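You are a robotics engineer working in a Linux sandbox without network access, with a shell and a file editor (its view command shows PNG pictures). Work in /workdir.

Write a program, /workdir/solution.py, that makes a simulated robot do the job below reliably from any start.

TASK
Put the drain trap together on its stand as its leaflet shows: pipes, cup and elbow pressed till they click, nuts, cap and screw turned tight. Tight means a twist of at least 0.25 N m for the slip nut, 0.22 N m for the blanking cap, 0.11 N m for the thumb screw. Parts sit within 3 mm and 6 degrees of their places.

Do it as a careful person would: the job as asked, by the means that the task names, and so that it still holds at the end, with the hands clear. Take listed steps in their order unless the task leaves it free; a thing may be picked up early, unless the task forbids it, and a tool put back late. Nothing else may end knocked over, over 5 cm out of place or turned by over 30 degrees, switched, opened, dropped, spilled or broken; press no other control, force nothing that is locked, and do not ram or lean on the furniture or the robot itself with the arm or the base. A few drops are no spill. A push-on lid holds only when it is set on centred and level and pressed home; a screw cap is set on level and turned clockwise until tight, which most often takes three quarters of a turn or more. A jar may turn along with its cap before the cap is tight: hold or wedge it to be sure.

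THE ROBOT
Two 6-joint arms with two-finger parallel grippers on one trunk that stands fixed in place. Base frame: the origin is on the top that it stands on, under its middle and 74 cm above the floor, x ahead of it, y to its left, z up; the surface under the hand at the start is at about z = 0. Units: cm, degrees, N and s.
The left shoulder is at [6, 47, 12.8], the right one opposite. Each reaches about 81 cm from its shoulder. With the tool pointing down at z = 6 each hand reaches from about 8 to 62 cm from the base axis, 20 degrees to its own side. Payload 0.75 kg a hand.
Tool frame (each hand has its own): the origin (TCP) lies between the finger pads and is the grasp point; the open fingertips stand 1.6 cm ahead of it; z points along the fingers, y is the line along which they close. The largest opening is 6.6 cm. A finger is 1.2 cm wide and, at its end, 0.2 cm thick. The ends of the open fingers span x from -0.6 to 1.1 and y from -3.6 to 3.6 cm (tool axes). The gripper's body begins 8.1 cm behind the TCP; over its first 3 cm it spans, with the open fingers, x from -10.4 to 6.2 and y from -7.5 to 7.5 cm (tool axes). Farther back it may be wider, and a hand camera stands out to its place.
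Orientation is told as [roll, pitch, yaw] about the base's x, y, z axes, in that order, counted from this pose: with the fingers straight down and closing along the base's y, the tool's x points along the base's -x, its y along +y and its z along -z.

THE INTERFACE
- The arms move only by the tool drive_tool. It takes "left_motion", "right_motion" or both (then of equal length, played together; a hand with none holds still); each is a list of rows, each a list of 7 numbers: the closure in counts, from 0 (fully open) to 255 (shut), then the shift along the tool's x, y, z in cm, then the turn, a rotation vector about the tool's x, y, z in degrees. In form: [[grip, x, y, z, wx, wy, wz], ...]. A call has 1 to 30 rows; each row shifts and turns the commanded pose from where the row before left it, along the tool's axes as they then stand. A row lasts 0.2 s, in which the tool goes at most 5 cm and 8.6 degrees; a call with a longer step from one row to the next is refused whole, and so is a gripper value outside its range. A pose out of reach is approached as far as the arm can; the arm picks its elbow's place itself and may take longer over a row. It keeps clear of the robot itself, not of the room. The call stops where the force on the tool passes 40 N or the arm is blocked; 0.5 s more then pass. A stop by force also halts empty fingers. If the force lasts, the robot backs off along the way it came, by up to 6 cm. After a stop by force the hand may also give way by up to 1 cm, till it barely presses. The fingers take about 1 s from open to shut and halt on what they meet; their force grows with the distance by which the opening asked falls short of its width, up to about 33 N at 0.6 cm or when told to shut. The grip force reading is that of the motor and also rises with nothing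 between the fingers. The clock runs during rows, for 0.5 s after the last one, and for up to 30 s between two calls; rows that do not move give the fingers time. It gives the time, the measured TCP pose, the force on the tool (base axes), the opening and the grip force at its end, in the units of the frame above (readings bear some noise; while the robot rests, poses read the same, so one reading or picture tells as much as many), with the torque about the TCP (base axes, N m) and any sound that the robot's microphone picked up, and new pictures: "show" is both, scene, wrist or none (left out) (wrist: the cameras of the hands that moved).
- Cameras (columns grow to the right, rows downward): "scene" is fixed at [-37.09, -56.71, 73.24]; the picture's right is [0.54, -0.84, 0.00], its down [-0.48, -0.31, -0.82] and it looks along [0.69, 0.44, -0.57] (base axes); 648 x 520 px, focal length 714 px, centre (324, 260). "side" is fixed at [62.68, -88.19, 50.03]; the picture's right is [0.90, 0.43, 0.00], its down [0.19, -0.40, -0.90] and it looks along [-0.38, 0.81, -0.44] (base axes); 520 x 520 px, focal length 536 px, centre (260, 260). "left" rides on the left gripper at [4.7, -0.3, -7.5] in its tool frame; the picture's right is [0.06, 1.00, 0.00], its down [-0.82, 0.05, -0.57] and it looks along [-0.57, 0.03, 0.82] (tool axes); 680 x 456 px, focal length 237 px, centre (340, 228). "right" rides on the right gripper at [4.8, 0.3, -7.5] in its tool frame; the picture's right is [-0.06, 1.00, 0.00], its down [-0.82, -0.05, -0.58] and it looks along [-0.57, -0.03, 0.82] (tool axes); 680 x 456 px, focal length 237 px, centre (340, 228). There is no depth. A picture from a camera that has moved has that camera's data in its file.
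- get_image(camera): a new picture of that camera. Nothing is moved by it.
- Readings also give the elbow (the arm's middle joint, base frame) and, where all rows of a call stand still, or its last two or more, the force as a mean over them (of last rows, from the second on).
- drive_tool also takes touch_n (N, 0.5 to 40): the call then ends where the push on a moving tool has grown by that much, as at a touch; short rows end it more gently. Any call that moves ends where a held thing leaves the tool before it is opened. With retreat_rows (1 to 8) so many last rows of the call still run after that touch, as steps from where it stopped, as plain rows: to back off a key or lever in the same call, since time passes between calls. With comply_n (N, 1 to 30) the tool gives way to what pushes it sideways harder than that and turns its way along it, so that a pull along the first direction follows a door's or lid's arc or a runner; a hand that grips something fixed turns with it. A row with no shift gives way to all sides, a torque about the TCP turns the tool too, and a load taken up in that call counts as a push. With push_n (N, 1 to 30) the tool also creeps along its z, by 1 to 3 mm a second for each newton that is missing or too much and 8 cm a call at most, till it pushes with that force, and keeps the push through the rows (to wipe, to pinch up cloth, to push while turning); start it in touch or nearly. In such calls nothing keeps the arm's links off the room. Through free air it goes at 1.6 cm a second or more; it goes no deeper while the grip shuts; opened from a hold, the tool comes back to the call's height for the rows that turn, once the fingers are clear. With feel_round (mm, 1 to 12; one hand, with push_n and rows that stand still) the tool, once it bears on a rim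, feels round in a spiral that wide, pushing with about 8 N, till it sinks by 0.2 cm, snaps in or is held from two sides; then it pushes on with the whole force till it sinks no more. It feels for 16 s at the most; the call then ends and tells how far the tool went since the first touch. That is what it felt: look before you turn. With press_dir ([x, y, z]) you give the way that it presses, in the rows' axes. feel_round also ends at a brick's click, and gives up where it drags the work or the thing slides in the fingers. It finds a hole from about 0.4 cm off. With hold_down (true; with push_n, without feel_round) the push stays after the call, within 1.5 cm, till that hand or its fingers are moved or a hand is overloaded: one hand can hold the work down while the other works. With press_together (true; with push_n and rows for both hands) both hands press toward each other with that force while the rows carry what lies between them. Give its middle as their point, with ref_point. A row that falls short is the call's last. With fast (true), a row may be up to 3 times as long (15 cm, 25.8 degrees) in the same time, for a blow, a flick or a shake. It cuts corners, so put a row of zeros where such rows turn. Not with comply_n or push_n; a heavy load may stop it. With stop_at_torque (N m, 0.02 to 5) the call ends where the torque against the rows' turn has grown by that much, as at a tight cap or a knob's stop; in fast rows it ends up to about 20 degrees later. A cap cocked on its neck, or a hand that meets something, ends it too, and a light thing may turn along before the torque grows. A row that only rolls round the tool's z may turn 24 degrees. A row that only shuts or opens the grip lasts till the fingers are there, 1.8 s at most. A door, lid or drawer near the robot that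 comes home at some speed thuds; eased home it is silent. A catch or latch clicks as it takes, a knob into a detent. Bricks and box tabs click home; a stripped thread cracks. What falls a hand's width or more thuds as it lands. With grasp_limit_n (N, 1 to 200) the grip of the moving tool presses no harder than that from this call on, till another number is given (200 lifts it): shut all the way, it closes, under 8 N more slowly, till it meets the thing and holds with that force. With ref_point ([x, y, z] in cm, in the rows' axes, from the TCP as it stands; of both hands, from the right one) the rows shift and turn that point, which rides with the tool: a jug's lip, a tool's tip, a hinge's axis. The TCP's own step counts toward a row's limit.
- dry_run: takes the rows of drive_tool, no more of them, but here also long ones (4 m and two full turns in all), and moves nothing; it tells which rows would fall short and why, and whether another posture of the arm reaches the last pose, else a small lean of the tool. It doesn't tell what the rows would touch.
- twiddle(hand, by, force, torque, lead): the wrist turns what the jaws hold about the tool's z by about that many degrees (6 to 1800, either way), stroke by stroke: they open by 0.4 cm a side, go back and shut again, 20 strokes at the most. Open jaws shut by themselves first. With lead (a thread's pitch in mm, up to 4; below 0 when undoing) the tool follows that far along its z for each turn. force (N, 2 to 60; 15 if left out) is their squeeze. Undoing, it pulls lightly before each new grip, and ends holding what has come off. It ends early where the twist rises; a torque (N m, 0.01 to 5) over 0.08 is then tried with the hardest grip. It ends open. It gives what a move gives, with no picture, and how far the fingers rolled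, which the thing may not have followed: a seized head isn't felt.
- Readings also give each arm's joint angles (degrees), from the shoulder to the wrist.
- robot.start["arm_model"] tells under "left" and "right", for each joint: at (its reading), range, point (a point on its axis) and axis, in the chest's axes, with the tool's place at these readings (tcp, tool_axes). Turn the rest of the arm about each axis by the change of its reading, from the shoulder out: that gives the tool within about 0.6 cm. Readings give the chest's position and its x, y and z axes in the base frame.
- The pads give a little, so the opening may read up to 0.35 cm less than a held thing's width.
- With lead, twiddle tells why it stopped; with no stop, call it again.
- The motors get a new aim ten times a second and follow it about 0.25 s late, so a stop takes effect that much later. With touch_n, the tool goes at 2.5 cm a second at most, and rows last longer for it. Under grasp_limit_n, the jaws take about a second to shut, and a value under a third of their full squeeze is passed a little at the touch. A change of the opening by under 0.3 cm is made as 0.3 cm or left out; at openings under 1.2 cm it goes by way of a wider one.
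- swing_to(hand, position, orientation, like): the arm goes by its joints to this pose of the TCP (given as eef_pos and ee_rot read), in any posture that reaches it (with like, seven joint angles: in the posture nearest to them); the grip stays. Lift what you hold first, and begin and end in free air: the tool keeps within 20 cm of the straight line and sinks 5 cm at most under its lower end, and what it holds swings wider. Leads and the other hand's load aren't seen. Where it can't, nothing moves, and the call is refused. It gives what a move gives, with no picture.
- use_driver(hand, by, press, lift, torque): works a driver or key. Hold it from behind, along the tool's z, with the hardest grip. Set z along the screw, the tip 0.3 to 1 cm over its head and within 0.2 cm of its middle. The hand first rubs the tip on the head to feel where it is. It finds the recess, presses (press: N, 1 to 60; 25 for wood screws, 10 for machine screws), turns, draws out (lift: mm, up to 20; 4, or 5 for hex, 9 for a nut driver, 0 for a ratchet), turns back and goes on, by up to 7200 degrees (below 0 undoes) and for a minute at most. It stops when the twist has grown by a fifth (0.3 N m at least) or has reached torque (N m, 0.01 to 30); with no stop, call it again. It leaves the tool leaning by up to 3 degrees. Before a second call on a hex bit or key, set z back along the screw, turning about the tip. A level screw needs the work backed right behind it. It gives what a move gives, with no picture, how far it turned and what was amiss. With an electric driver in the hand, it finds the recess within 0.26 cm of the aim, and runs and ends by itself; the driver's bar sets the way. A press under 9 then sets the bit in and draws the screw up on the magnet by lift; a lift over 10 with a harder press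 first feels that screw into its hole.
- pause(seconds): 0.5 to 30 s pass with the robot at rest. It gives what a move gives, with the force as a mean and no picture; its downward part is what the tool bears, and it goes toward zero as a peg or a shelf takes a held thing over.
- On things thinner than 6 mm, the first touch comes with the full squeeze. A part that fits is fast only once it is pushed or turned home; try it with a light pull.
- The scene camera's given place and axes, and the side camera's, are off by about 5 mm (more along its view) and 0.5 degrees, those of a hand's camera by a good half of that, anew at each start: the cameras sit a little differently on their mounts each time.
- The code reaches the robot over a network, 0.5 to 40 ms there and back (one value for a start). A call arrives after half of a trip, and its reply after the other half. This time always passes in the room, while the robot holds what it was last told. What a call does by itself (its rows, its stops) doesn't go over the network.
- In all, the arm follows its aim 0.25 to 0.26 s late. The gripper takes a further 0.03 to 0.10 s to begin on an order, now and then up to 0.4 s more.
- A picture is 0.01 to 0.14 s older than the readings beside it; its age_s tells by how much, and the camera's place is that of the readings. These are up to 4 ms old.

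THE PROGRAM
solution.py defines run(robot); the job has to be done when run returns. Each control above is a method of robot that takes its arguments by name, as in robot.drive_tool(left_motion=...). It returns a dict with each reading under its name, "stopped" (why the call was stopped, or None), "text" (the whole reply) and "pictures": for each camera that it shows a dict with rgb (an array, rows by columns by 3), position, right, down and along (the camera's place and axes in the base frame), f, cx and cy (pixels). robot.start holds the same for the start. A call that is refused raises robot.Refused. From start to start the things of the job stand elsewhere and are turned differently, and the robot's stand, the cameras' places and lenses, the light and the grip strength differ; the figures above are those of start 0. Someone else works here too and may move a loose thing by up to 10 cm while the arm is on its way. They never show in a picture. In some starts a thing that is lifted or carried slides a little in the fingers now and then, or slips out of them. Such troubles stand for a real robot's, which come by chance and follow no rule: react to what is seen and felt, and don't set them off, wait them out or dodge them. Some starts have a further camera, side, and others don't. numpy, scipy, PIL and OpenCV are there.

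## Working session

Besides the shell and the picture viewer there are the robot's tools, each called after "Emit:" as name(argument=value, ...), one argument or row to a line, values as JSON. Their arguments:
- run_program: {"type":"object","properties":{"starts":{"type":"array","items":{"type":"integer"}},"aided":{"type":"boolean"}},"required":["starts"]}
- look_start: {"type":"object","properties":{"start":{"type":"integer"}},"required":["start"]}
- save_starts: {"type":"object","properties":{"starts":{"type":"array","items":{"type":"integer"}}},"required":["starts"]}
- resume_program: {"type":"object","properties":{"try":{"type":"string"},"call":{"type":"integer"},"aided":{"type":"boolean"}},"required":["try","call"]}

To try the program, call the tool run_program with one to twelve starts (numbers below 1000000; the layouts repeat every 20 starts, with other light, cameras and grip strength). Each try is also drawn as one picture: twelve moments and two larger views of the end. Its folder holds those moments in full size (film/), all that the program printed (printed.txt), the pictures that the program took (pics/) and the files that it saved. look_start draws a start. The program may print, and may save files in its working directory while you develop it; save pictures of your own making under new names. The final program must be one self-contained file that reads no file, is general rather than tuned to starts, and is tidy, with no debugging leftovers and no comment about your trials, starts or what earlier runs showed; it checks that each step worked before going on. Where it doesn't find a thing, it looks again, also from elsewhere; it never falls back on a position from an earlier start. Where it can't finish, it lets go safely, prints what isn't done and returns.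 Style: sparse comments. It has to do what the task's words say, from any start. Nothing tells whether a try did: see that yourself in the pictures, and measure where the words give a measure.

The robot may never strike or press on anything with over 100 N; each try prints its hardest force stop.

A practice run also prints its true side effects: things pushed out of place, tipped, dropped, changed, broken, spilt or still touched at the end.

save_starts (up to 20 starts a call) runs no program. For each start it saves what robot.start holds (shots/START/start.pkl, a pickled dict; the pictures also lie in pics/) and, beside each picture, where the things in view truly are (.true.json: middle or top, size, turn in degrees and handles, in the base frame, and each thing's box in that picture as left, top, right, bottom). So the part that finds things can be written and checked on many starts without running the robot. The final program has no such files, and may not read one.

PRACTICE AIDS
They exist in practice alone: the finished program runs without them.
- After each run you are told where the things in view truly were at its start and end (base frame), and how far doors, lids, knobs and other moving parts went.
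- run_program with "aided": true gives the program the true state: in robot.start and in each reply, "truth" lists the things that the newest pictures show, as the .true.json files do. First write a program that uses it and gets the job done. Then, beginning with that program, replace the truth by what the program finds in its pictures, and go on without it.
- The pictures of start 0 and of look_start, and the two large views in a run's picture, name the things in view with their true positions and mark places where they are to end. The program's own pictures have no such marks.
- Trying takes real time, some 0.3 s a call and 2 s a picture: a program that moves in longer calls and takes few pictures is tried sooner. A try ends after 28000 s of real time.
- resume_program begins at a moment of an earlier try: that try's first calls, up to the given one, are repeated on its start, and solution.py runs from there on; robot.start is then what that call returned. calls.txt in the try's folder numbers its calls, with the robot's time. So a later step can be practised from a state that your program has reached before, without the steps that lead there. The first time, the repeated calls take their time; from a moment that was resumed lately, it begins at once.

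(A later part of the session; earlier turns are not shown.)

```bash
cd /workdir; sed -n 1480,1900p /tmp/final_check.py
```

```text
        cost[worth] = 4 * np.exp(-np.maximum(free, 0) / 1.5)
    return cost


class Grips:
    """The ways to hold one part: tool poses in its frame, and what each costs from there to its seat."""

    def __init__(self, cell, part):
        self.cell, self.part = cell, part
        G = np.array([F @ pose((0, 0, 0.5 * abs(math.sin(tilt)) * bool(part.sink)), DOWN @ turns(1, tilt)) @ pose((0.11 * (0.1 - depth) - 0.12, 0, -depth))
                      for F, _, depth in part.holds for tilt in part.tilts])
        width = np.repeat([w for _, w, _ in part.holds], len(part.tilts))
        balls = np.array([[apply(T @ pose((0, 0, -back)), hand_balls(w + 0.5)[0]) for back in np.arange(6) * 0.6] for T, w in zip(G, width)])
        fits = clearance(part.solids(np.eye(4)), balls, hand_balls(0)[1]).min(1) > -0.02
        self.G, self.width = G[fits], width[fits]
        self.shallow = np.repeat([2 * max(depth - part.holds[0][2], 0) for _, _, depth in part.holds], len(part.tilts))[fits]
        self.spun = np.array([pose(R=turns(2, a)) for a in part.spins])
        self.outlook = {arm: self.seat_costs(arm, self.G, self.width).min(1) + self.shallow for arm in cell.arms}
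        self.fitter = min(cell.arms, key=lambda arm: self.outlook[arm].min())
        self.relay = RELAY + self.outlook[self.fitter].min()
        for _ in range(0 if part.sink else 2):
            self.outlook = {arm: np.minimum(self.outlook[arm], self.via(self.outlook[cell.other(arm)], self.outlook[arm])) for arm in cell.arms}

    def seat_costs(self, arm, G, width):
        """For each grip and spin, the cost of taking the part down onto its seat."""
        part, solids = self.part, self.cell.obstacles(but=[self.part])
        tools = (shifted(part.seat, (part.start + 0.25) * EZ) @ self.spun @ G[:, None]).reshape(-1, 4, 4)
        width, tilt = np.repeat(width, len(self.spun)), np.arccos(np.clip(-tools[:, 2, 2], -1, 1))
        cost = np.where(tilt < part.lean, 3.4 * tilt + 2.5 * (tilt / part.lean) ** 2, np.inf)
        if part.kind == "push":
            cost += np.linalg.norm(spread_over(tools, 0.8 * EZ[None])[:, 0, :2] - part.seat[:2, 3], axis=1) ** 2
        if part.slender and part.torque:
            cost += 0.25 * (arm.inverse(tools)[:, 5] - LIMITS[5, 0])
        for share, T, lenient in ((1, tools, 5 * DEG), (0.5, shifted(tools, (part.lift - part.start) * EZ), 8 * DEG)):
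            for k in np.flatnonzero(np.isfinite(cost)):
                leaned = arm.leaned(T[k])
                T[k], cost[k] = leaned, cost[k] + (apart(leaned, T[k])[1] / lenient) ** 2 * (1 if part.slender and part.torque else 3)
            cost += share * rate(self.cell, arm, T, width + 0.8, solids, cost < 14)
        return cost.reshape(len(G), -1)

    def meeting(self, G, width, among=slice(None)):
        """For a hand that holds the part by G, the cost of the other hand's coming to each grip and spin."""
        solids = hand_solids(G, width) + hand_solids(G, min(width + 1, OPEN))[-2:]
        grips, widths = self.G[among], self.width[among]
        cost = np.empty((len(grips), len(self.spun)))
        for w in np.unique(widths):
            centres, radii = hand_balls(min(w + SPREAD_OPEN, OPEN))
            tools = (self.spun @ grips[widths == w][:, None]).reshape(-1, 4, 4)
            free = clearance(solids, spread_over(tools, centres), radii, 1.5).reshape(-1, len(self.spun))
            cost[widths == w] = np.where(free > 0.25, HAND_OVER + 1.5 * np.exp(-free / 0.5), np.inf)
        return cost

    def via(self, onward, beaten):
        """For each grip, the cost of passing the part on to the other hand and of what that has left to do."""
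        best = np.argsort(onward)[:6]
        return self.shallow + [(self.meeting(G, width, best).min(1) + onward[best]).min() if onward.min() + HAND_OVER < rival else np.inf
                               for G, width, rival in zip(self.G, self.width, beaten)]

    def pick(self, arms, shun=()):
        """The best arm, grip and opening for taking the part from where it lies."""
        part, best = self.part, (np.inf,)
        grips = (self.spun @ self.G[:, None]).reshape(-1, 4, 4)
        tools, width = part.T @ grips, np.repeat(self.width, len(self.spun))
        lean, slant = np.arccos(np.clip(-tools[:, 2, 2], -1, 1)), np.abs(tools[:, 2, 1])
        solids = self.cell.obstacles(but=[part])
        for arm in arms:
            onward = np.minimum(np.repeat(self.outlook[arm], len(self.spun)), self.relay + 0.5 if part.T[2, 2] > 0.5 and len(arms) > 1 else 30)
            for spare, graze, penalty in ((SPREAD_OPEN, 0, 0), (0.8, 0, 0.8), (SPREAD_OPEN, 0.3, 7), (0.6, 0.3, 8)):
                cost = rate(self.cell, arm, tools, width + spare, solids, (lean < 62 * DEG) & (slant < 0.62) & (onward + penalty < best[0]), graze)
                cost += 0.5 * rate(self.cell, arm, tools @ pose((0, 0, -5)), width + spare, solids, np.isfinite(cost))
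                cost += 0.5 * rate(self.cell, arm, tools, width - 0.3, solids, np.isfinite(cost), graze)
                cost += onward + penalty + 0.7 * lean ** 2 + 1.5 * slant
                if part.sink and part.T[2, 3] > 1.7:    # on its peg a ring rocks, except where the bar bears it
                    cost += 0.5 * np.abs(spread_over(tools, 1.5 * EZ[None])[:, 0, 0] - part.T[0, 3])
                for hand, T in shun:
                    cost += 2.0 * (hand is arm) * np.exp(-np.linalg.norm(tools[:, :3, :3] - T[:3, :3], axis=(1, 2)) ** 2 / 0.3)
                k = int(np.argmin(cost))
                if cost[k] < best[0]:
                    best = cost[k], arm, grips[k], width[k], min(width[k] + spare, OPEN)
        if not np.isfinite(best[0]):
            raise Trouble("no grip reaches the " + part.name)
        return best[1:]

    def exchange(self, giver):
        """Where the giver is to hold the part, and the grip by which the other hand takes it."""
        cell, taker, held = self.cell, self.cell.other(giver), inv(self.part.in_hand)
        cost = self.meeting(held, giver.gap + 0.15) + np.minimum(self.outlook[taker], 30)[:, None]
        count = 2000
        places = np.tile(np.eye(4), (count, 1, 1))
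        places[:, :3, :3] = turns(2, cell.rng.uniform(-4, 4, count)) @ turns(1, np.arccos(cell.rng.uniform(0, 1, count))) @ turns(2, cell.rng.uniform(-4, 4, count)) @ DOWN
        middle = (giver.state[7] + taker.state[7]) / 2
        places[:, :3, 3] = cell.rng.uniform((-15, middle - 12, 7), (12, middle + 12, 18), (count, 3))
        solids, best = cell.obstacles(but=[self.part]), (np.inf,)
        giving = rate(self.cell, giver, places, np.full(count, giver.gap), solids) + 0.12 * places[:, 2, 3]
        giving += 0.5 * rate(self.cell, giver, places @ pose((0, 0, -6)), np.full(count, giver.gap + 1), solids, np.isfinite(giving))
        giving[clearance(solids, spread_over(places @ self.part.in_hand, self.part.skin[::3]), far=3.0) < 2.5] = np.inf
        giving += crowding(cell, places, np.isfinite(giving))
        cost += cell.rng.uniform(0, 0.3, cost.shape)
        for tried, k in enumerate(np.argsort(cost, axis=None)[:150]):
            i, j = np.unravel_index(k, cost.shape)
            if cost[i, j] + giving.min() + 0.05 * tried >= best[0]:
                break
            G, width = self.spun[j] @ self.G[i], np.full(count, self.width[i] + SPREAD_OPEN)
            tools = places @ self.part.in_hand @ G
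            total = cost[i, j] + giving + rate(self.cell, taker, tools, width, solids, np.isfinite(giving))
            total += 0.5 * rate(self.cell, taker, tools @ pose((0, 0, -6)), width, solids, np.isfinite(total))
            total += crowding(cell, tools, total < best[0])
            for n in np.argsort(total)[:4]:
                if total[n] < best[0] and cell.free(taker, taker.inverse(tools[n][None] @ pose((0, 0, -6))), cell.arm_solids(giver, giver.inverse(places[n])))[0] > 1:
                    best = total[n], places[n], G, self.width[i]
        if not np.isfinite(best[0]):
            raise Trouble("the %s cannot be passed to the other hand" % self.part.name)
        return best[1:]

    def free_spot(self, arm, taker=None):
        """The tool pose in which this hand can set the held part down on free, level ground, and how the part will lie."""
        cell, part, count = self.cell, self.part, 3000
        flat = [R for R in postures(part) if wobble(part, pose((10, 20, resting(part, R, (10, 20))), R)) < 0.1 and R[2, 2] > -0.7]
        rests = np.tile(np.eye(4), (count, 1, 1))
        rests[:, :3, :3] = turns(2, cell.rng.uniform(-4, 4, count)) @ np.array(flat)[cell.rng.integers(len(flat), size=count)] @ self.spun[
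            cell.rng.integers(len(self.spun), size=count), :3, :3]
        rests[:, :2, 3] = xy = cell.rng.uniform((-18, -25), (16, 25), (count, 2))
        around = ground(xy[:, None] + (part.size + 0.7) * np.array([(1, 1), (1, -1), (-1, 1), (-1, -1)]))
        places, lean, way = rests.copy(), cell.rng.choice([0, 0, 12, 25], count) * DEG, turns(2, cell.rng.uniform(-4, 4, count))
        places[:, :3, :3] = way @ turns(1, lean) @ np.swapaxes(way, 1, 2) @ rests[:, :3, :3]
        for T in (rests, places):
            T[:, 2, 3] = around[:, 0] - (T[:, 2, :3] @ part.skin.T).min(1)
        solids, tools = cell.obstacles(but=[part]), places @ inv(part.in_hand)
        drop = np.maximum(around[:, 0] - spread_over(tools, hand_balls(arm.gap + 1.3)[0])[:, :, 2].min(1), 0)
        tools = shifted(tools, drop[:, None] * EZ)
        room = clearance([solid for solid in solids if solid[0] not in (BOARD, TABLE)], spread_over(places, part.skin[::2]), far=3.0)
        width, level = np.full(count, arm.gap + 1.3), np.ptp(around, axis=1) == 0
        cost = rate(cell, arm, shifted(tools, 0.3 * EZ), width, solids, level & (room > 1.2) & (drop < 1.5) & (tools[:, 2, 2] < -0.3))
        cost += rate(cell, arm, shifted(tools, 3 * EZ), width, solids, np.isfinite(cost)) + 3 * drop + 8 * lean + 2 * np.maximum(tools[:, 2, 2] + 0.7, 0)
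        cost += 0.3 * (3 - room) + 0.7 * (around[:, 0] == 0) + (rests[:, 2, 2] < 0.9) * (part.half < 2.5) + 0.02 * np.abs(xy[:, 1])
        if taker:
            cost += (np.maximum(np.linalg.norm(xy - taker.state[6:8], axis=1) - 53.5, 0) / 1.7) ** 2
        if not np.isfinite(cost.min()):
            raise Trouble("there is no free spot for the " + part.name)
        return tools[np.argmin(cost)], rests[np.argmin(cost)]


# ---------------------------------------------------------------- taking, passing and carrying parts

FLIP = pose(R=DOWN)


class Handler(Finder):
    def watch(self, arm, part, doubt):
        """Looks for a part that is not in this hand, near where it should be."""
        view = self.prepare(self.look(arm))
        blockers = SCREENS + STAND + self.part_solids([part]) + hand_solids(self.other(arm).tool, self.other(arm).gap)
        fit = search([view], edges_for(part.shapes, blockers), part.T, doubt, 1200, 3)
        fit.view = view
        return fit

    def confirm(self, part, fit):
        """Makes sure that a loose part still lies as it did."""
        view, scene = fit.view, LANDMARKS + SCREENS + ROOM + self.part_solids([part])
        merit = evidence(part, fit, view, scene)
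        rival = locate(part, [view], guesses(part, view, fit.T[:2, 3])[:8], scene)
        if rival and rival.merit > max(1.25 * merit + 3, 5) and not alike(part, rival.T, fit.T, 3):
            part.T = rival.T
        elif fit.score < (0.4 if merit < 1 else 0.2):
            part.T = None
        elif not alike(part, fit.T, part.T, 5):
            part.T = fit.T
        else:
            return
        raise Trouble("the %s does not lie as it did" % part.name)

    def get_ready(self, arm, T, opening):
        """Brings the open fingers to a little way before the pose T."""
        arm.opening, arm.grip = opening, counts(opening)
        ready = arm.leaned(T @ pose((0, 0, -5.5)))
        self.travel(arm, ready)
        arm.settle(ready, 0.3, tries=2)

    def grab(self, arm, part, G, width, opening, squeeze):
        """Comes to the part along the fingers, watching it, and closes on it."""
        passed = self.other(arm).held is part
        self.get_ready(arm, part.T @ G, opening)
        first = spread(0.4, 5) if passed else spread((0.2, 0.2, 0.35), 2) if part.placed else spread((0.5, 0.5, 0.2), 5)
        for back, doubt in ((2.4, first), (0, spread(0.15, 2))):
            fit = self.watch(arm, part, doubt * (0.15 if part.placed and part.slender else 1))
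            if not passed and not part.placed:
                self.confirm(part, fit)
            if fit.score > 0.2:
                part.T = pose(fit.T[:3, 3], part.T[:3, :3]) if part.placed else fit.T
            elif back and not (part.placed and part.slender):
                raise Trouble("the %s is not to be seen" % part.name)
            if not part.placed and self.free(arm, arm.inverse(arm.leaned(part.T @ G))[None], self.trap_solids(), opening)[0] < -0.7:
                raise Trouble("the trap is in the way to the " + part.name)
            arm.glide(arm.leaned(part.T @ G @ pose((0, 0, -back))), 1.0, rest=1)
            if back:
                arm.settle(arm.leaned(part.T @ G @ pose((0, 0, -back))), 0.3, tries=2)
        off, tip = apart(arm.tool, part.T @ G)[0], apply(part.T @ G, 1.56 * EZ)
        flat = part.kind == "ring" and not part.sink and not passed and tip[2] - ground(tip) < 0.55
        if off < 0.8:
            off = arm.settle(arm.leaned(part.T @ G), 0.13, scale=(1, 1, 0.3 if flat else 1), tries=3)
        if off > 0.5:
            raise Trouble("the hand is held off the " + part.name)
        sink = max(tip[2] - ground(tip), 0) + 0.15 if flat else part.sink
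        if sink:
            arm.glide(shifted(part.T @ G, -sink * EZ), 0.3, rest=2, touching=True)
        if sink or part.placed:
            arm.bear(arm.tool, -4 * flat)
        T = inv(arm.tool) @ part.T
        arm.fingers(0, squeeze)
        if abs(arm.gap - width + 0.1) > min(0.4 if part.kind == "ring" else 0.6, 0.5 * width):
            raise Trouble("the fingers missed the " + part.name)
        T[:3, :3] = align(T[:3, 2], T[:3, 2] * [1, 0, 1]) @ T[:3, :3] if abs(G[2, 1]) < 0.01 else T[:3, :3]
        T[1, 3] = inv(G)[1, 3]
        arm.hold(part, T)

    def check_hold(self, arm, trusting=False):
        """Measures how the part lies in the fingers, or with trusting only looks for a plain slide. Gives the picture."""
        part, view = arm.held, self.look(arm)
        T, R, scene = arm.tool @ part.in_hand, arm.tool[:3, :3], SCREENS + STAND + self.part_solids()
        edges_of, ring = edges_for(part.shapes, scene), part.kind == "ring"
        fit = search([view], edges_of, T, spread((0.2, 0.06, 0.2), (0.4, 1, 0.4) if ring else (1.5, 4, 1.5), R) * (0.04 if trusting else 1), 800, 3)
        slid = search([view], edges_of, T, spread((0.3, 0.1, 0.3), (3, 8, 3), R) if ring else spread((0.6, 0.1, 0.6), (4, 14, 4), R), 3000, 4)
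        if slid.score > fit.score + (0.13 if trusting else 0.08) and slid.count > 0.7 * fit.count:
            fit = slid
        elif trusting and fit.score > 0.25:
            return view
        if part in self.parts[1:3] and not trusting:
            flipped = search([view], edges_of, fit.T @ FLIP, spread((0.3, 0.1, 0.3), (1.5, 4, 1.5), R), 800, 3)
            fit = flipped if flipped.score > max(fit.score + 0.08, 0.4) else fit
        if fit.score < 0.35 and not ring:
            starts = [twist(np.r_[-back * R[:, 2], turn * DEG * R[:, 1]], apply(arm.tool, 0.9 * EZ)) @ T for turn in range(-40, 41, 20) for back in (0, 1.2)]
            fits = [fit] + [search([view], edges_of, start, spread((0.4, 0.1, 0.4), (3, 8, 3), R), 800, 2) for start in starts]
            merits = [evidence(part, other, view, scene) + 2 * (other is fit) for other in fits]
            fit = fits[int(np.argmax(merits))]
        if fit.score > 0.25:
            part.in_hand = inv(arm.tool) @ fit.T
        return view

    def pick(self, grips, arms):
        part = grips.part
        part.T, self.landmarks, self.host = upright_spin(part, part.T), LANDMARKS, None
        arm, G, width, opening = grips.pick(arms, part.tried)
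        part.tried.append((arm, part.T @ G))
        self.park(self.other(arm))
        arm.loosen()
        self.grab(arm, part, G, width, opening, part.squeeze)
        arm.glide(arm.within_reach(shifted(arm.tool, 4.5 * EZ)), 1.0, rest=1)
        self.check_hold(arm)
        part.tried.pop()
        return arm

    def hand_over(self, grips, giver):
        part, taker = grips.part, self.other(giver)
        T, G, width = grips.exchange(giver)
        self.travel(giver, T)
        self.check_hold(giver)
        part.T = giver.tool @ part.in_hand
        self.grab(taker, part, G, width, min(width + SPREAD_OPEN, OPEN), part.squeeze)
        giver.held = None
        self.let_go(giver, part, 1.2, 7)
        self.check_hold(taker)
        self.park(giver)
        return taker

    def let_go(self, arm, part, wider, back):
        """Opens the fingers and draws them back, at least till they are clear of the part."""
        arm.held, arm.opening = None, min(arm.gap + wider, OPEN)
        arm.fingers(arm.opening)
        tips = (apply(inv(arm.tool) @ part.T, part.skin) if part.T is not None else np.zeros((1, 3)))[:, 2].min()
        arm.glide(arm.leaned(arm.tool @ pose((0, 0, -min(max(back, 3.3 - tips), 9)))), 1.0, rest=1)

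    def lay_down(self, grips, arm, taker=None):
        """Sets the held part down on a free spot, which the taker is to reach."""
        part, self.landmarks, self.host = arm.held, LANDMARKS, None
        self.park(self.other(arm))
        for _ in range(3):
            (T, rest), before = grips.free_spot(arm, taker), part.in_hand
            self.travel(arm, arm.leaned(shifted(T, 3 * EZ)))
            self.check_hold(arm)
            if alike(part, before, part.in_hand, 2):
                break
        arm.glide(T, 0.5, rest=2)
        part.T = rest
        self.let_go(arm, part, 1.2, 5.5)
        part.T = self.watch(arm, part, spread((0.4, 0.4, 0.1), 4)).T

    def fetch(self, grips):
        """Takes the part up, into a hand that can bring it to its seat. Gives that arm and the part's pose there."""
        part = grips.part
        arm = next((arm for arm in self.arms if arm.held is part), None) or self.pick(grips, self.arms)
        for count in range(6):
            held, other = inv(part.in_hand), self.other(arm)
            cost = grips.seat_costs(arm, held[None], np.array([arm.gap + 0.1]))[0]
            passing = np.inf if part.sink else (grips.meeting(held, arm.gap + 0.15).min(1) + grips.outlook[other]).min()
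            relay = grips.relay if (arm.tool @ part.in_hand)[2, 2] > 0.5 or np.isinf(passing) else np.inf
            if cost.min() < min(passing, relay) + 0.3 + 0.5 * count ** 2:
                return arm, part.seat @ grips.spun[np.argmin(cost)]
            if passing < relay:
                arm = self.hand_over(grips, arm)
            else:
                self.lay_down(grips, arm, grips.fitter)
                arm = self.pick(grips, [grips.fitter])
        raise Trouble("no grip brings the %s to its place" % part.name)

    def withdraw(self, arm):
        """After a mishap: takes the hand clear of what it is near."""
        arm.relax()
        if arm.held and arm.held.placed:
            arm.held = None
        if not arm.held:
            arm.fingers(max(arm.opening, arm.gap))
        for way in ((arm.held.lift + 1) * EZ,) if arm.held else (-4 * arm.tool[:3, 2], 3 * EZ):
            near = self.free(arm, arm.joints[None], self.obstacles(arm) + (UNSEEN if any(part.T is None for part in self.parts) else []))[0] < 1.2
            goal = arm.leaned(shifted(arm.tool, way))
            if near and arm.room(arm.inverse(goal)) > -3 * DEG:
                arm.glide(goal, 0.8, rest=1)


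# ---------------------------------------------------------------- fitting parts

PECKS = [np.zeros(3)] * 2 + [np.array([math.cos(a * DEG), math.sin(a * DEG), 0]) for a in (0, 180, 60, 240, 120, 300)]
GENTLE, PUSH, WRIST_FRICTION = 12, 9, 0.04


class Fitter(Handler):
    unheard = 0

    def at_stand(self, arm):
        self.park(self.other(arm))
        self.landmarks, self.host = STAND, None
        arm.loosen()

    def unlatched(self):
        """How many of the push fits on the trap are not home."""
        count = sum(part.placed for part in self.parts if part.kind == "push") - self.ears.latched
        self.unheard = min(self.unheard, count)
        return count - self.unheard

    def height(self, arm):
        return (arm.tool @ arm.held.in_hand)[2, 3] - arm.held.seat[2, 3]

    def over(self, arm, seat, height):
        """The tool pose that has the held part at a height over its seat."""
        return arm.leaned(shifted(seat, height * EZ) @ inv(arm.held.in_hand), apply(arm.held.in_hand, -arm.held.half * EZ))

    def hover(self, arm, seat, height):
        arm.settle(self.over(arm, seat, height), 0.07, apply(arm.held.in_hand, -arm.held.half * EZ), (1, 1, 0.3))

    def size_up(self, arm, seat):
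        """Holds the part beside its seat, where the camera sees both whole; gives the seat as it is seen."""
        part, host = arm.held, arm.held.host
        self.at_stand(arm)
        ahead, far = unit((seat @ inv(part.in_hand))[:3, 0] * [1, 1, 0]), 2.4 + 0.5 * part.radius
        options = [(self.over(arm, shifted(seat, far * (side * cross(EZ, ahead) - back * ahead)), part.lift + up), 0.25 * up + 1.5 * (1 - back))
                   for side in (-1, 1) for back in (1, 0.3) for up in (0.5, 2, 4)]
        tools = np.array([T for T, _ in options])
        joints = arm.inverse(tools)
        cost = [extra + 6 * apart(T, seat @ inv(part.in_hand))[1] for T, extra in options] + 3 * np.exp(-self.free(arm, joints, self.obstacles(arm)) / 0.7)
        self.travel(arm, tools[np.argmin(cost + 20 * (arm.room(joints) < 0))])
        arm.glide(arm.tool, rest=1)
        view = self.check_hold(arm)
        if not host:
            return seat
        blockers = SCREENS + STAND + self.part_solids([host]) + part.solids(arm.tool @ part.in_hand)
        fit = search([view], edges_for(host.shapes, blockers), host.T, spread((0.12, 0.12, 0.04), 0.4), 600, 2, 3)
        if fit.score > 0.3:
            host.T, self.host = pose(np.r_[fit.T[:2, 3], host.T[2, 3]], host.T[:3, :3]), host
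        return shifted(seat, (host.T[:3, 3] - host.seat[:3, 3]) * [1, 1, 0] * (fit.score > 0.3))

    def aim_over(self, arm, seat):
        part = arm.held
        self.travel(arm, self.over(arm, seat, part.lift + 0.2))
        for count in range(3):
            self.check_hold(arm, True)
            off = norm((apply(arm.tool @ part.in_hand, -part.half * EZ) - seat[:3, 3])[:2])
            self.hover(arm, seat, part.lift - 0.5)
            if count and off < 0.12:
                break

    def lower(self, arm, seat, goal, caught=0.55):
        """Takes the held part straight down to a height over its seat; gives how far it stays short."""
        for height in np.linspace(self.height(arm), goal, int(abs(self.height(arm) - goal) / 0.7) + 2)[1:]:
            reply = arm.glide(self.over(arm, seat, height), 0.5, rest=2, touching=height < arm.held.lift - 0.9)
            if reply["stopped"] or self.height(arm) > height + caught:
                break
        return self.height(arm) - goal

    def peck(self, arm, seat, rim, goal, radius):
        """Tries places round the seat till the held part gets past a rim, toward a height; gives the place aimed at."""
        drift = np.zeros(3)
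        for count, way in enumerate(PECKS):
            place = shifted(seat, radius * turns(2, arm.joints[0]) @ way)
            if count == 1 and norm(drift) < 0.07:
                continue
            if count:
                height = np.clip(self.height(arm), rim, rim + 0.4) + 0.4
                arm.glide(shifted(arm.tool, 0.5 * EZ), 0.5, rest=1)
                self.hover(arm, place, height)
            if self.lower(arm, shifted(place, -drift), goal) < 0.55 * (rim - goal):
                return shifted(place, -drift)
            foot = apply(arm.tool @ arm.held.in_hand, -arm.held.half * EZ)
            drift = np.clip(drift + 0.7 * (foot - place[:3, 3]) * [1, 1, 0], -0.3, 0.3)    # friction takes the way down off its line
        raise Trouble("the %s does not find its way in" % arm.held.name)

    def press(self, arm, gripping=True):
        """Pushes straight down, harder step by step, till no joint is open. A side load would spring a joint as the push ends."""
        start, sunk = arm.tool, 0
        for force in range(15, 28 if arm.held else 32, 4):
            stopped = arm.bear(shifted(start, sunk * EZ), force)["stopped"]
            sunk = min(arm.tool[2, 3] - start[2, 3], 0)
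            if stopped or not self.unlatched() or sunk < -0.9:
                break
        if not gripping:
            return arm.jump(shifted(arm.tool, 1.2 * EZ))
        for share in (0,) if stopped else (1, 0.5, 0):
            arm.bear(arm.tool, share * force)

    def push_in(self, arm, seat):
        """Presses the held part home, as hard as the fingers can without its sliding in them."""
        part = arm.held
        self.lower(arm, self.peck(arm, seat, part.rim, part.rim - 0.65, 0.2), 0.15)
```

```bash
cd /workdir; sed -n 1900,2322p /tmp/final_check.py
```

```text
        self.lower(arm, self.peck(arm, seat, part.rim, part.rim - 0.65, 0.2), 0.15)
        part.T, part.placed = seat, True
        self.press(arm)
        arm.loosen()
        return True

    def slip_over(self, arm, seat):
        """Takes the held nut down over the seal, which may hang on the pipe's shoulder, and then over that shoulder."""
        start = arm.held.start
        self.peck(arm, seat, start + 1.3, start + 0.65, 0.25)
        try:
            self.peck(arm, seat, start + 0.7, start - 0.1, 0.12)
        except Trouble:
            self.lower(arm, seat, start - 0.1)

    def start_thread(self, arm, seat):
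        """Sets the tip of the held screw into its hole. Where it stands on the rim, turning it lets it slide in."""
        place, way = self.peck(arm, seat, arm.held.rim, arm.held.rim - 0.7, 0.14), 1 if arm.q[5] < 0.5 else -1
        arm.fingers(0, GENTLE)
        touch = self.lower(arm, place, 0.1) + 0.1
        for turn in np.arange(1, 6) * 32 * DEG:
            if self.height(arm) < max(min(touch - 0.25, 0.42), 0.3):
                break
            arm.glide(self.over(arm, place @ pose(R=turns(2, -way * turn)), 0.1), rest=1, touching=True)
        arm.fingers(0)
        self.check_hold(arm, True)
        return self.height(arm) < 0.5

    def set_in(self, arm, seat):
        """Takes the held part from over its seat down into it; tells whether it got there."""
        part = arm.held
        if part.kind == "push":
            return self.push_in(arm, seat)
        if part.slender:
            return self.start_thread(arm, seat)
        if part.rim:
            return self.peck(arm, seat, part.rim, part.start, 0.16) is not None
        goal = part.start - 0.1
        if part.sink:
            goal = part.start + 0.05 - part.half - apply(inv(part.in_hand), hand_balls(0)[0])[:, 2].min()
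        if part.name == "slip nut":
            self.slip_over(arm, seat)
        elif self.lower(arm, seat, goal) > 0.4 and part.kind != "ring":
            arm.feel_round(8)
        self.check_hold(arm, True)
        T = arm.tool @ part.in_hand
        off, tilt = norm(apply(T, -part.half * EZ)[:2] - part.seat[:2, 3]), angle(T[:3, 2], EZ)
        return self.height(arm) - goal < (0.9 if part.name == "slip nut" else 0.6) and off < 0.5 and tilt < 12 * DEG

    def put(self, part):
        """Fetches a part, sets it in its place, lets go and looks at how it sits."""
        grips = Grips(self, part)
        arm, seat = self.fetch(grips)
        before = part.in_hand
        seat = self.size_up(arm, seat)
        if not alike(part, before, part.in_hand, 2) and np.isinf(grips.seat_costs(arm, inv(part.in_hand)[None], np.array([arm.gap + 0.1])).min()):
            raise Trouble("the %s has slid in the fingers" % part.name)
        self.aim_over(arm, seat)
        if not self.set_in(arm, seat):
            raise Trouble("the %s does not go in" % part.name)
        arm.relax()
        part.T = shifted(seat, min(part.start, 1) * EZ)
        self.let_go(arm, part, 0.95 if part.sink else 1.2, part.lift - part.start + 2)
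        if not self.review(part, self.look(arm)):
            raise Trouble("the %s does not sit in its place" % part.name)

    def spy(self, part, view, T):
        """Fits a part in a picture near a pose on the trap; fit.seen tells whether it is there."""
        scene = STAND + SCREENS + self.part_solids([part])
        edges_of = edges_for(part.shapes, scene + self.prepare(view).hidden_by)
        starts = [T, T @ FLIP] if part in self.parts[1:3] and not part.done and self.unlatched() else [T]
        fits = [search([view], edges_of, start, spread((0.18, 0.18, 0.45), (3, 3, 9) if len(part.spins) == 1 else 3), 1500, 3) for start in starts]
        if part.name == "pipe seal":
            shoulder = shifted(part.seat, (part.start - 1.4) * EZ)
            hooked = [shoulder @ pose(R=turns(2, a) @ turns(1, tilt * DEG)) for a in np.arange(8) * math.pi / 4 for tilt in (8, 22)]
            fits = [refine([view], edges_of, start, spread(0.2, 5)) for start in hooked + [part.seat]]
        for fit in fits:
            fit.merit = evidence(part, fit, view, scene)
        fit = max(fits, key=lambda fit: fit.merit - 4 * (fit.T[2, 2] < 0))
        covered = part is self.parts[8] and self.parts[10].placed    # the gasket hides the cup's colour
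        fit.seen = fit.count > 20 and (fit.score > 0.3 and fit.merit > 2 or fit.score > 0.45 and part.colour not in VIVID and (covered or fit.merit > -4))
        return fit

    def review(self, part, view=None):
        """Looks, if need be from several sides, whether a part is on its place, and notes what is found."""
        T, views, astray = shifted(part.seat, 0 if part.done else min(part.start, 1) * EZ), [], []
        T = T if part.T is None else pose(T[:3, 3], part.T[:3, :3] if len(part.spins) == 1 else None)
        part.T, part.placed = T, True
        for _ in range(3):
            views.append(view or self.sight(T[:3, 3], 13, (15, 40), views))
            fit, view = self.spy(part, views[-1], T), None
            off, tilt = fit.T[:3, 3] - part.seat[:3, 3], angle(fit.T[:3, 2], EZ)
            high = 1.3 if part.torque else 0.45 if part.kind == "lay" else 0.9
            if fit.seen and (part.name == "pipe seal" or norm(off[:2]) < 0.5 + 0.2 * bool(part.sink) and -0.65 < off[2] < high and tilt < (25 if part.torque else 10) * DEG):
                part.T = fit.T
                return True
            astray += [fit.T] if fit.seen and (off[2] > -0.65 or norm(off[:2]) > 1) else []
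            if len(astray) == 2:
                break
        part.T = astray[-1] if astray else None
        part.placed = part.done = False
        return False

    def from_above(self, part, G, opening, sweeping=False, spins=range(0, 360, 15)):
        """The arm and the spin of the grip G along a fitted part's axis, and how far that grip can turn on."""
        G, best = np.array([pose(R=turns(2, -a * DEG)) @ G for a in spins]), (np.inf,)
        solids = self.obstacles(but=[part] if sweeping else self.stack(part))
        for graze, arm in itertools.product((0, 0.3), self.arms):
            tools = [np.array([arm.leaned(T @ g) for g in G]) for T in (part.T, pose(part.seat[:3, 3], part.T[:3, :3]))]
            cost = np.maximum(*[rate(self, arm, T, np.full(len(G), opening), solids, None, graze) for T in tools])
            cost += 20 * angle(tools[1][0, :3, 2], -part.T[:3, 2]) + 20 * graze
            roll = arm.inverse(tools[0])[:, 5]
            for first, n in itertools.product(range(len(G)), range(3, 18) if sweeping else (0,)):
                span = (first + np.arange(n + 1)) % len(G)
                value = cost[span].max() + (2.0 / n if sweeping else 0.1 * abs(roll[first] - arm.joints[5]))
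                if roll[span[-1]] >= roll[first] and value < best[0]:
                    best = value, arm, G[first], n * 15
        if not np.isfinite(best[0]):
            raise Trouble("no hand reaches the %s from above" % part.name)
        return best[1:]

    def stack(self, part):
        """The parts that share an axis with this one, in the order in which they go on."""
        return [other for other in self.parts if norm((other.seat - part.seat)[:2, 3]) < 1]

    def come_down(self, arm, T, gap):
        """Brings the empty fingers to a pose on the trap from above."""
        self.at_stand(arm)
        arm.opening, arm.grip = gap, counts(gap)
        self.travel(arm, arm.leaned(shifted(T, 3.5 * EZ)))
        for back in (1.6, 0):
            self.look(arm)
            arm.settle(arm.leaned(shifted(T, back * EZ)), 0.08, 1.5 * EZ, (1, 1, 0.3))

    def press_home(self, part):
        """Presses with the fingertips on the middle of a stack's top part, till the joints under it stay clicked.

        Tells whether one that was home has been left open."""
        height, gap, closing = part.top
        part.T = pose(np.r_[part.T[:2, 3], part.seat[2, 3]], part.seat[:3, :3])
        arm, G, _ = self.from_above(part, pose((0, 0, height - part.half + 2.15), DOWN) @ pose((-0.33, 0, 0)), gap + 0.3)
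        self.come_down(arm, part.T @ G, gap)
        if closing:
            arm.fingers(0, 10)
        self.ears.most = self.ears.latched
        for _ in range(5):
            for T in (part.T, part.seat):
                arm.glide(arm.leaned(shifted(T @ G, -0.7 * EZ)), 0.4, rest=1, touching=True)
            self.press(arm, closing)
            if closing or self.ears.latched == self.ears.most:
                break
            self.look(arm)
            arm.settle(arm.leaned(part.T @ G), 0.08, 1.5 * EZ, (1, 1, 0.3))
        self.let_go(arm, part, 0.8 * closing, 4)
        arm.loosen()
        if not self.review(part, self.look(arm)) or self.unlatched() and part.T[2, 3] - part.seat[2, 3] > 0.4:
            raise Trouble("the %s does not click home" % part.name)
        return self.ears.latched < self.ears.most

    def swivel(self, elbow):
        """Turns the elbow on its pipe till its spout points the right way."""
        F, width, depth = elbow.holds[0]
        for _ in range(4):
            R = elbow.T[:3, :3] @ elbow.seat[:3, :3].T
            off = math.atan2(R[1, 0], R[0, 0]) / DEG
            if abs(off) < 3.3:
                return
            elbow.T = pose(elbow.seat[:3, 3], turns(2, off * DEG) @ elbow.seat[:3, :3])
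            arm, G, _ = self.from_above(elbow, F @ pose((0, 0, depth), DOWN), width + 1.3, spins=(0, 180))
            self.at_stand(arm)
            self.grab(arm, elbow, G, width, width + 1.3, 200)
            arm.bear(arm.tool, PUSH)
            arm.roll(off + math.copysign(0.5, off), 3)
            arm.relax()
            elbow.T[:3, :3] = elbow.seat[:3, :3]
            self.let_go(arm, elbow, 1.2, 4)
            if not self.review(elbow, self.look(arm)):
                break
        raise Trouble("the elbow does not point the right way")

    def centre(self, part):
        """Nudges a ring that lies off its middle, with a fingertip on either side of it."""
        for count in range(4):
            off = (part.T[:3, 3] - part.host.T[:3, 3]) * [1, 1, 0]
            if norm(off) < 0.15 + 0.03 * count and angle(part.T[:3, 2], EZ) < 4.5 * DEG:
                return
            part.T = pose(part.T[:3, 3], turns(2, math.atan2(-off[0], off[1])))
            arm, G, _ = self.from_above(part, pose((0, 0, part.seat[2, 3] - part.T[2, 3] + 1.05), DOWN) @ pose((-0.33, 0, 0)), OPEN, spins=(0, 180))
            self.come_down(arm, shifted(part.T @ G, -0.3 * off), OPEN)
            arm.settle(arm.leaned(shifted(part.T @ G, -off)), 0.07, 1.5 * EZ, (1, 1, 0.3))
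            arm.fingers(0, 4)
            self.let_go(arm, part, 1.2, 4)
            if not self.review(part, self.look(arm)):
                break
        raise Trouble("the %s does not lie in the middle" % part.name)

    def steady(self, cup, driver, T):
        """Holds the cup from the side with the other hand, clear of the driver that is to turn in the pose T."""
        arm, width, cup.T = self.other(driver), cup.holds[0][1], cup.seat.copy()
        G = np.array([pose((0, 0, height - cup.half), turns(2, a * DEG) @ DOWN @ turns(1, tilt * DEG)) @ pose((-0.3, 0, -depth))
                      for a in range(0, 360, 5) for tilt, height, depth in ((88, 2.65, 0.85), (78, 2.65, 0.85), (67, 2.45, 1.2))])
        swept = [solid for a in cup.spins[::2] for solid in self.arm_solids(driver, driver.inverse(T @ pose(R=turns(2, a))), 3.0)]
        solids, joints = self.obstacles(but=[cup]), arm.inverse(cup.T @ G)
        cost = 0.3 * np.abs(joints[:, 3]) - 2 * G[:, 2, 2]
        for back, gap in ((0, OPEN), (0, width), (5.5, OPEN)):
            cost += rate(self, arm, cup.T @ G @ pose((0, 0, -back)), np.full(len(G), gap), solids, np.isfinite(cost), 0.3)
        cost += rate(self, arm, cup.T @ G, np.full(len(G), OPEN), swept, np.isfinite(cost), 0.9)
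        if np.isinf(cost.min()):
            raise Trouble("no hand can hold the " + cup.name)
        arm.loosen()
        self.grab(arm, cup, G[np.argmin(cost)], width, OPEN, 15)
        arm.held, cup.T = None, cup.seat.copy()

    def stroke(self, arm, part, sweep):
        """Turns the held part on by up to sweep degrees; tells how sure it is to be tight, from 0 to 1."""
        arm.bear(arm.tool, PUSH)
        reply = arm.roll(sweep, 12 if self.height(arm) > 0.45 or part.slender else 6, stop_at_torque=0.05 + 0.35 * part.torque)
        sure = self.snug(arm, part) if reply["stopped"] or arm.twist > 0.8 * part.torque else 0
        arm.relax()
        return sure

    def snug(self, arm, part):
        """Turns on in small steps with the hardest grip, till the twist is well over what the part needs.

        A twist that is barely enough, or that falls off again, has to be found more than once."""
        twists, count, need = [], 4 if part.slender else 2, WRIST_FRICTION + part.torque
        while len(twists) < 14 and arm.room(arm.joints) > -3 * DEG:
            arm.roll(*[1.5 if part.slender or max(twists, default=0) < 0.8 * part.torque else 0.7] * 2)
            twists.append(arm.twist)
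            if sum(twists[-count:]) / count > need + 0.25 * part.torque + 0.01:
                break
        if sum(twists[-count:]) / count > need + 0.25 * part.torque:
            return 1
        means = np.convolve(twists + [0], np.ones(count + 1) / (count + 1))
        return 0.5 if means[len(twists) - 1] > need else 0.25 * (means.max() > need)

    def tighten(self, part):
        """Screws a part down stroke by stroke. The thumb screw would turn the cup along, so the other hand holds that."""
        (F, width, depth), cup = part.holds[0], self.parts[8]
        play, rise = (0.07, 0.25) if part.slender else (0.2, 1.3)
        part.T, opening = shifted(part.seat, np.clip(part.T[:3, 3] - part.seat[:3, 3], (-play, -play, 0), (play, play, rise))), min(width + 1.3, OPEN)
        arm, G, sweep = self.from_above(part, F @ pose((0, 0, depth + 0.35 * part.slender), DOWN), opening, True)
        self.at_stand(arm)
        if part.slender:
            self.get_ready(arm, part.T @ G, opening)
            self.steady(cup, arm, arm.leaned(part.T @ G))
        self.grab(arm, part, G, width, opening, 200)
        sure = 0
        for _ in range(int((1500 if part.slender else 2400) / sweep) + 4):
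            start = arm.q[5]
            sure += self.stroke(arm, part, sweep)
            part.T, arm.held = pose((arm.tool @ inv(G))[:3, 3]), None
            arm.fingers(min(arm.gap + 1.1, OPEN))
            if sure >= 1:
                break
            part.T = shifted(part.seat, 0.1 * EZ) if part.slender else part.T
            arm.roll((start - arm.aim[5]) / DEG, 20)
            arm.loosen()
            fit = self.watch(arm, part, spread(0.07, 0.5) if part.slender else spread(0.15, 1.5))
            if fit.score > 0.2:
                part.T = pose(fit.T[:3, 3])
            arm.settle(arm.leaned(part.T @ G), 0.15 - 0.05 * part.slender, tries=3)
            arm.relax()
            arm.fingers(0)
            if abs(arm.gap - width) > 0.6:
                raise Trouble("the fingers missed the " + part.name)
            arm.hold(part, inv(arm.tool) @ part.T)
        self.let_go(arm, part, 0, part.lift + 1)
        if part.slender:
            self.let_go(self.other(arm), cup, 1.5, 6)
        arm.loosen()
        seated = self.review(part, self.look(arm))
        if sure < 1 or not seated or part.T[2, 3] - part.seat[2, 3] > 0.55 + 0.3 * part.slender:
            raise Trouble("the %s does not come down tight" % part.name)


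# ---------------------------------------------------------------- the job

class Job(Fitter):
    vain = 0

    def steps(self):
        """The leaflet's order. Both nuts go on before either is turned, as they take the seals down."""
        washer, long_pipe, short_pipe, cap, seal, other_seal, nut, other_nut, cup, elbow, gasket, flange, screw, dome = self.parts
        return [(self.place, washer), (self.click, long_pipe), (self.click, short_pipe), (self.screw_on, cap), (self.place, seal),
                (self.place, other_seal), (self.place, nut), (self.place, other_nut), (self.screw_on, nut), (self.screw_on, other_nut),
                (self.click, cup), (self.click, elbow), (self.lay_true, gasket), (self.place, flange), (self.screw_on, screw), (self.place, dome)]

    def empty_hands(self, but=None):
        for arm in self.arms:
            if arm.held and arm.held is not but:
                self.lay_down(Grips(self, arm.held), arm)

    def place(self, part):
        if part.placed:
            return
        if all(arm.held is not part for arm in self.arms):
            if part.T is None:
                self.survey()
            self.choose_twin(part)
            if part.T is None and self.review(part):
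                return
            if part.T is None:
                raise Trouble("the %s is not to be found" % part.name)
        self.put(part)

    def choose_twin(self, part):
        """Of two like parts, the inlet gets the one that lies on its side."""
        for twin in self.parts:
            if twin.name == part.name and twin is not part and not twin.placed and twin.T is not None:
                if part.T is None or (twin.T[1, 3] - part.T[1, 3]) * (part.seat[1, 3] - twin.seat[1, 3]) > 0:
                    part.T, twin.T = twin.T, part.T

    def click(self, part):
        self.place(part)
        if self.unlatched():
            self.press_home(part)
        part.T, part.done = pose(part.seat[:3, 3], turns(2, math.atan2(part.T[1, 0], part.T[0, 0]))), True

    def screw_on(self, part):
        self.place(part)
        self.tighten(part)
        part.T, part.done = part.seat.copy(), True

    def lay_true(self, part):
        self.place(part)
        self.centre(part)
        part.T, part.done = pose(np.r_[part.T[:2, 3], part.seat[2, 3]]), True

    def audit(self):
        """Looks whether the top part of each stack is still there."""
        self.ears.alarm, self.landmarks, self.host = False, STAND, None
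        for base in self.parts[:3]:
            for part in reversed(self.stack(base)):
                if part.placed:
                    T = part.T
                    if self.review(part):
                        part.T = T if part.done else part.T
                        break

    def secure(self, near):
        """Presses the push fits home again after one was heard to give, first those near the last work.

        Where round after round of the hardest push brings no click, the joint has clicked unheard."""
        before, rounds, self.vain = self.unlatched(), self.vain + 1, 0
        for pipe in sorted(self.parts[1:3], key=lambda pipe: norm((pipe.seat - near.seat)[:2, 3])):
            for part in reversed(self.stack(pipe)):
                if self.unlatched() and part.placed and part.top:
                    T = part.T
                    if self.review(part):
                        gave = self.press_home(part)
                        part.T = T if part.done else part.T
                        if gave:
                            return
                        break
        if self.unlatched() == before:
            self.vain = rounds % 3
            self.unheard += before * (rounds == 3)

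    def check_over(self):
        """Looks at the finished trap once more; tells whether all is there and home."""
        elbow = self.parts[9]
        self.audit()
        if elbow.placed and self.review(elbow):
            self.swivel(elbow)
        if self.unlatched():
            raise Trouble("a push fit is not clicked home")
        return all(part.finished() for part in self.parts)

    def recover(self, count):
        for arm in sorted(self.arms, key=lambda arm: bool(arm.held)):
            self.withdraw(arm)
        if count % 3 == 0:
            self.empty_hands()
            self.ears.alarm = True

    def work(self):
        """Always takes the first step that is still open, and tries it again where it fails."""
        failures, failed, part, screw = {part: 0 for part in self.parts}, None, self.parts[0], self.parts[12]
        while True:
            try:
                if failed:
                    self.recover(failures[failed])
                if self.ears.alarm:
                    self.audit()
                if self.unlatched() and screw.done == screw.placed and not any(arm.held for arm in self.arms):    # a loose screw takes no push
                    self.secure(part)
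                step, part = next(((step, part) for step, part in self.steps() if not (part.placed if step == self.place else part.done)), (None, part))
                self.empty_hands(but=part)
                if step:
                    step(part)
                elif self.check_over():
                    return
                failed = None
            except (Trouble, self.robot.Refused, np.linalg.LinAlgError) as trouble:
                print("Trouble: %s." % trouble)
                failed = part
                failures[failed] += 1
                if failures[failed] > 16:
                    raise Trouble(str(trouble))
                if failures[failed] % 4 == 0 and not failed.placed:
                    failed.T = None

    def stand_clear(self):
        for arm in self.arms:
            try:
                self.withdraw(arm)
                if arm.held:
                    self.lay_down(Grips(self, arm.held), arm)
                self.park(arm)
            except (Trouble, self.robot.Refused) as trouble:
                print("While standing clear: %s." % trouble)


def run(robot):
    job = Job(robot)
    try:
        job.find_stand()
        job.work()
        print("The trap is put together.")
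    except Trouble as trouble:
        print("Stopped: %s. Not done: %s." % (trouble, ", ".join(part.name for part in job.parts if not part.finished())))
    job.stand_clear()
```

```bash
cd /workdir; awk 'length>140 {print FILENAME":"FNR": "length}' src/*.py | wc -l;  awk 'length>144 && !/note\(/ {print FILENAME":"FNR": "$0}' src/*.py; ls v | grep -i leaf | head -20
```

```text
44
src/f_parts.py:30: PEGGED = [(name, pose((-3.5, y, z))) for name, y, z in (("branch washer", -20, 2.0), ("pipe seal", 28, 2.1), ("pipe seal", -28, 2.1), ("waste gasket", 20, 2.0))]
src/f_parts.py:109:     cup = [(0.34, 1.3, 0), (1.38, 1.3, 0), (1.38, 0), (1.79, 0), (1.79, 2.17, 0.3), (2.69, 2.17), (2.69, 4.0), (1.97, 4.0, 0.3), (2.0, 4.24, 0.5),
src/f_parts.py:116:              Part("long pipe", "white", "push", pipe(8.2), [(z, 3.2, 0.6) for z in (6.0, 4.6, 3.0, 1.4)] + [(z, 3.2, 1.15) for z in (5.6, 1.6)], INLET - 2 * EZ, 3.0),
src/f_parts.py:117:              Part("short pipe", "grey", "push", pipe(6.2), [(z, 3.2, 0.6) for z in (4.0, 2.7, 1.2)] + [(z, 3.2, 1.15) for z in (3.9, 1.2)], OUTLET - 2 * EZ, 3.0),
src/f_parts.py:120:              *[Part("slip nut", "white", "thread", nut, [(1.1, 5.1, 0.8), (1.3, 5.1, 1.1)], mouth - 1.1 * EZ, length + 0.1, length - 4.5, 0.25) for mouth, length in stacks],
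src/f_parts.py:125:              Part("thumb screw", "brass", "thread", screw, [(3.4, 1.74, 0.9), (3.4, 1.74, 1.2), (1.8, 1.2, 1.25)], INLET + 7.35 * EZ, 2.1, 0.6, 0.11),
src/g_arm.py:49:         self.doubt = np.diag(np.r_[np.array([1.2, 1, 1, 2.5, 2.5, 2.5]) * DEG, 1.4, 1.4, 0.3, 0.1, 0.1, 0.1, np.ones(3) * 0.3 * DEG, WANDER] ** 2)
src/g_arm.py:154:             short = any(float(way) > 0.7 or float(turn) > 2.5 for way, turn in re.findall(r"short by ([\d.]+) cm and ([\d.]+) deg", reply["text"]))
src/h_cell.py:114:                     via = node + self.rng.uniform(0, 0.7, 6) * (rival[-1][0] - node) + self.rng.normal(size=6) * [0.15, 0.15, 0.2, 0.3, 0.3, 0.4]
src/i_find.py:46:     ranked = [(norm(view.eye - point) * (1 + 2.5 * (1 - shows(view, P, solids).mean())), k) for k, view in enumerate(views) if shows(view, P[6:7], solids)[0]]
src/i_find.py:206:         if apart(A, B)[0] < 1.2 or (parts[i].shapes[0].distance(apply(inv(table[i][j].T @ parts[i].shapes[0].at) @ B, parts[k].skin)) < 0).mean() > 0.15:
src/i_find.py:276:                     columns.append({name: locate(part, near, guesses(part, near[0], P[:2])[:8], scene) for name, part in kinds.items() if family(part) == colour})
src/j_plan.py:37:         G = np.array([F @ pose((0, 0, 0.5 * abs(math.sin(tilt)) * bool(part.sink)), DOWN @ turns(1, tilt)) @ pose((0.11 * (0.1 - depth) - 0.12, 0, -depth))
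src/j_plan.py:96:                 cost = rate(self.cell, arm, tools, width + spare, solids, (lean < 62 * DEG) & (slant < 0.62) & (onward + penalty < best[0]), graze)
src/j_plan.py:117:         places[:, :3, :3] = turns(2, cell.rng.uniform(-4, 4, count)) @ turns(1, np.arccos(cell.rng.uniform(0, 1, count))) @ turns(2, cell.rng.uniform(-4, 4, count)) @ DOWN
src/j_plan.py:136:                 if total[n] < best[0] and cell.free(taker, taker.inverse(tools[n][None] @ pose((0, 0, -6))), cell.arm_solids(giver, giver.inverse(places[n])))[0] > 1:
src/j_plan.py:162:         cost += rate(cell, arm, shifted(tools, 3 * EZ), width, solids, np.isfinite(cost)) + 3 * drop + 8 * lean + 2 * np.maximum(tools[:, 2, 2] + 0.7, 0)
src/k_handle.py:84:         fit = search([view], edges_of, T, spread((0.2, 0.06, 0.2), (0.4, 1, 0.4) if ring else (1.5, 4, 1.5), R) * (0.04 if trusting else 1), 800, 3)
src/k_handle.py:97:             starts = [twist(np.r_[-back * R[:, 2], turn * DEG * R[:, 1]], apply(arm.tool, 0.9 * EZ)) @ T for turn in range(-40, 41, 20) for back in (0, 1.2)]
src/k_handle.py:181:             near = self.free(arm, arm.joints[None], self.obstacles(arm) + (UNSEEN if any(part.T is None for part in self.parts) else []))[0] < 1.2
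src/l_fit.py:42:         cost = [extra + 6 * apart(T, seat @ inv(part.in_hand))[1] for T, extra in options] + 3 * np.exp(-self.free(arm, joints, self.obstacles(arm)) / 0.7)
src/l_fit.py:168:         if not alike(part, before, part.in_hand, 2) and np.isinf(grips.seat_costs(arm, inv(part.in_hand)[None], np.array([arm.gap + 0.1])).min()):
src/l_fit.py:186:         fits = [search([view], edges_of, start, spread((0.18, 0.18, 0.45), (3, 3, 9) if len(part.spins) == 1 else 3), 1500, 3) for start in starts]
src/l_fit.py:195:         fit.seen = fit.count > 20 and (fit.score > 0.3 and fit.merit > 2 or fit.score > 0.45 and part.colour not in VIVID and (covered or fit.merit > -4))
src/l_fit.py:209:             if fit.seen and (part.name == "pipe seal" or norm(off[:2]) < 0.5 + 0.2 * bool(part.sink) and -0.65 < off[2] < high and tilt < (25 if part.torque else 10) * DEG):
src/l_fit.py:306:             arm, G, _ = self.from_above(part, pose((0, 0, part.seat[2, 3] - part.T[2, 3] + 1.05), DOWN) @ pose((-0.33, 0, 0)), OPEN, spins=(0, 180))
src/l_fit.py:366:         part.T, opening = shifted(part.seat, np.clip(part.T[:3, 3] - part.seat[:3, 3], (-play, -play, 0), (play, play, rise))), min(width + 1.3, OPEN)
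src/m_job.py:13:                 (self.click, cup), (self.click, elbow), (self.lay_true, gasket), (self.place, flange), (self.screw_on, screw), (self.place, dome)]
src/m_job.py:114:                 step, part = next(((step, part) for step, part in self.steps() if not (part.placed if step == self.place else part.done)), (None, part))
```

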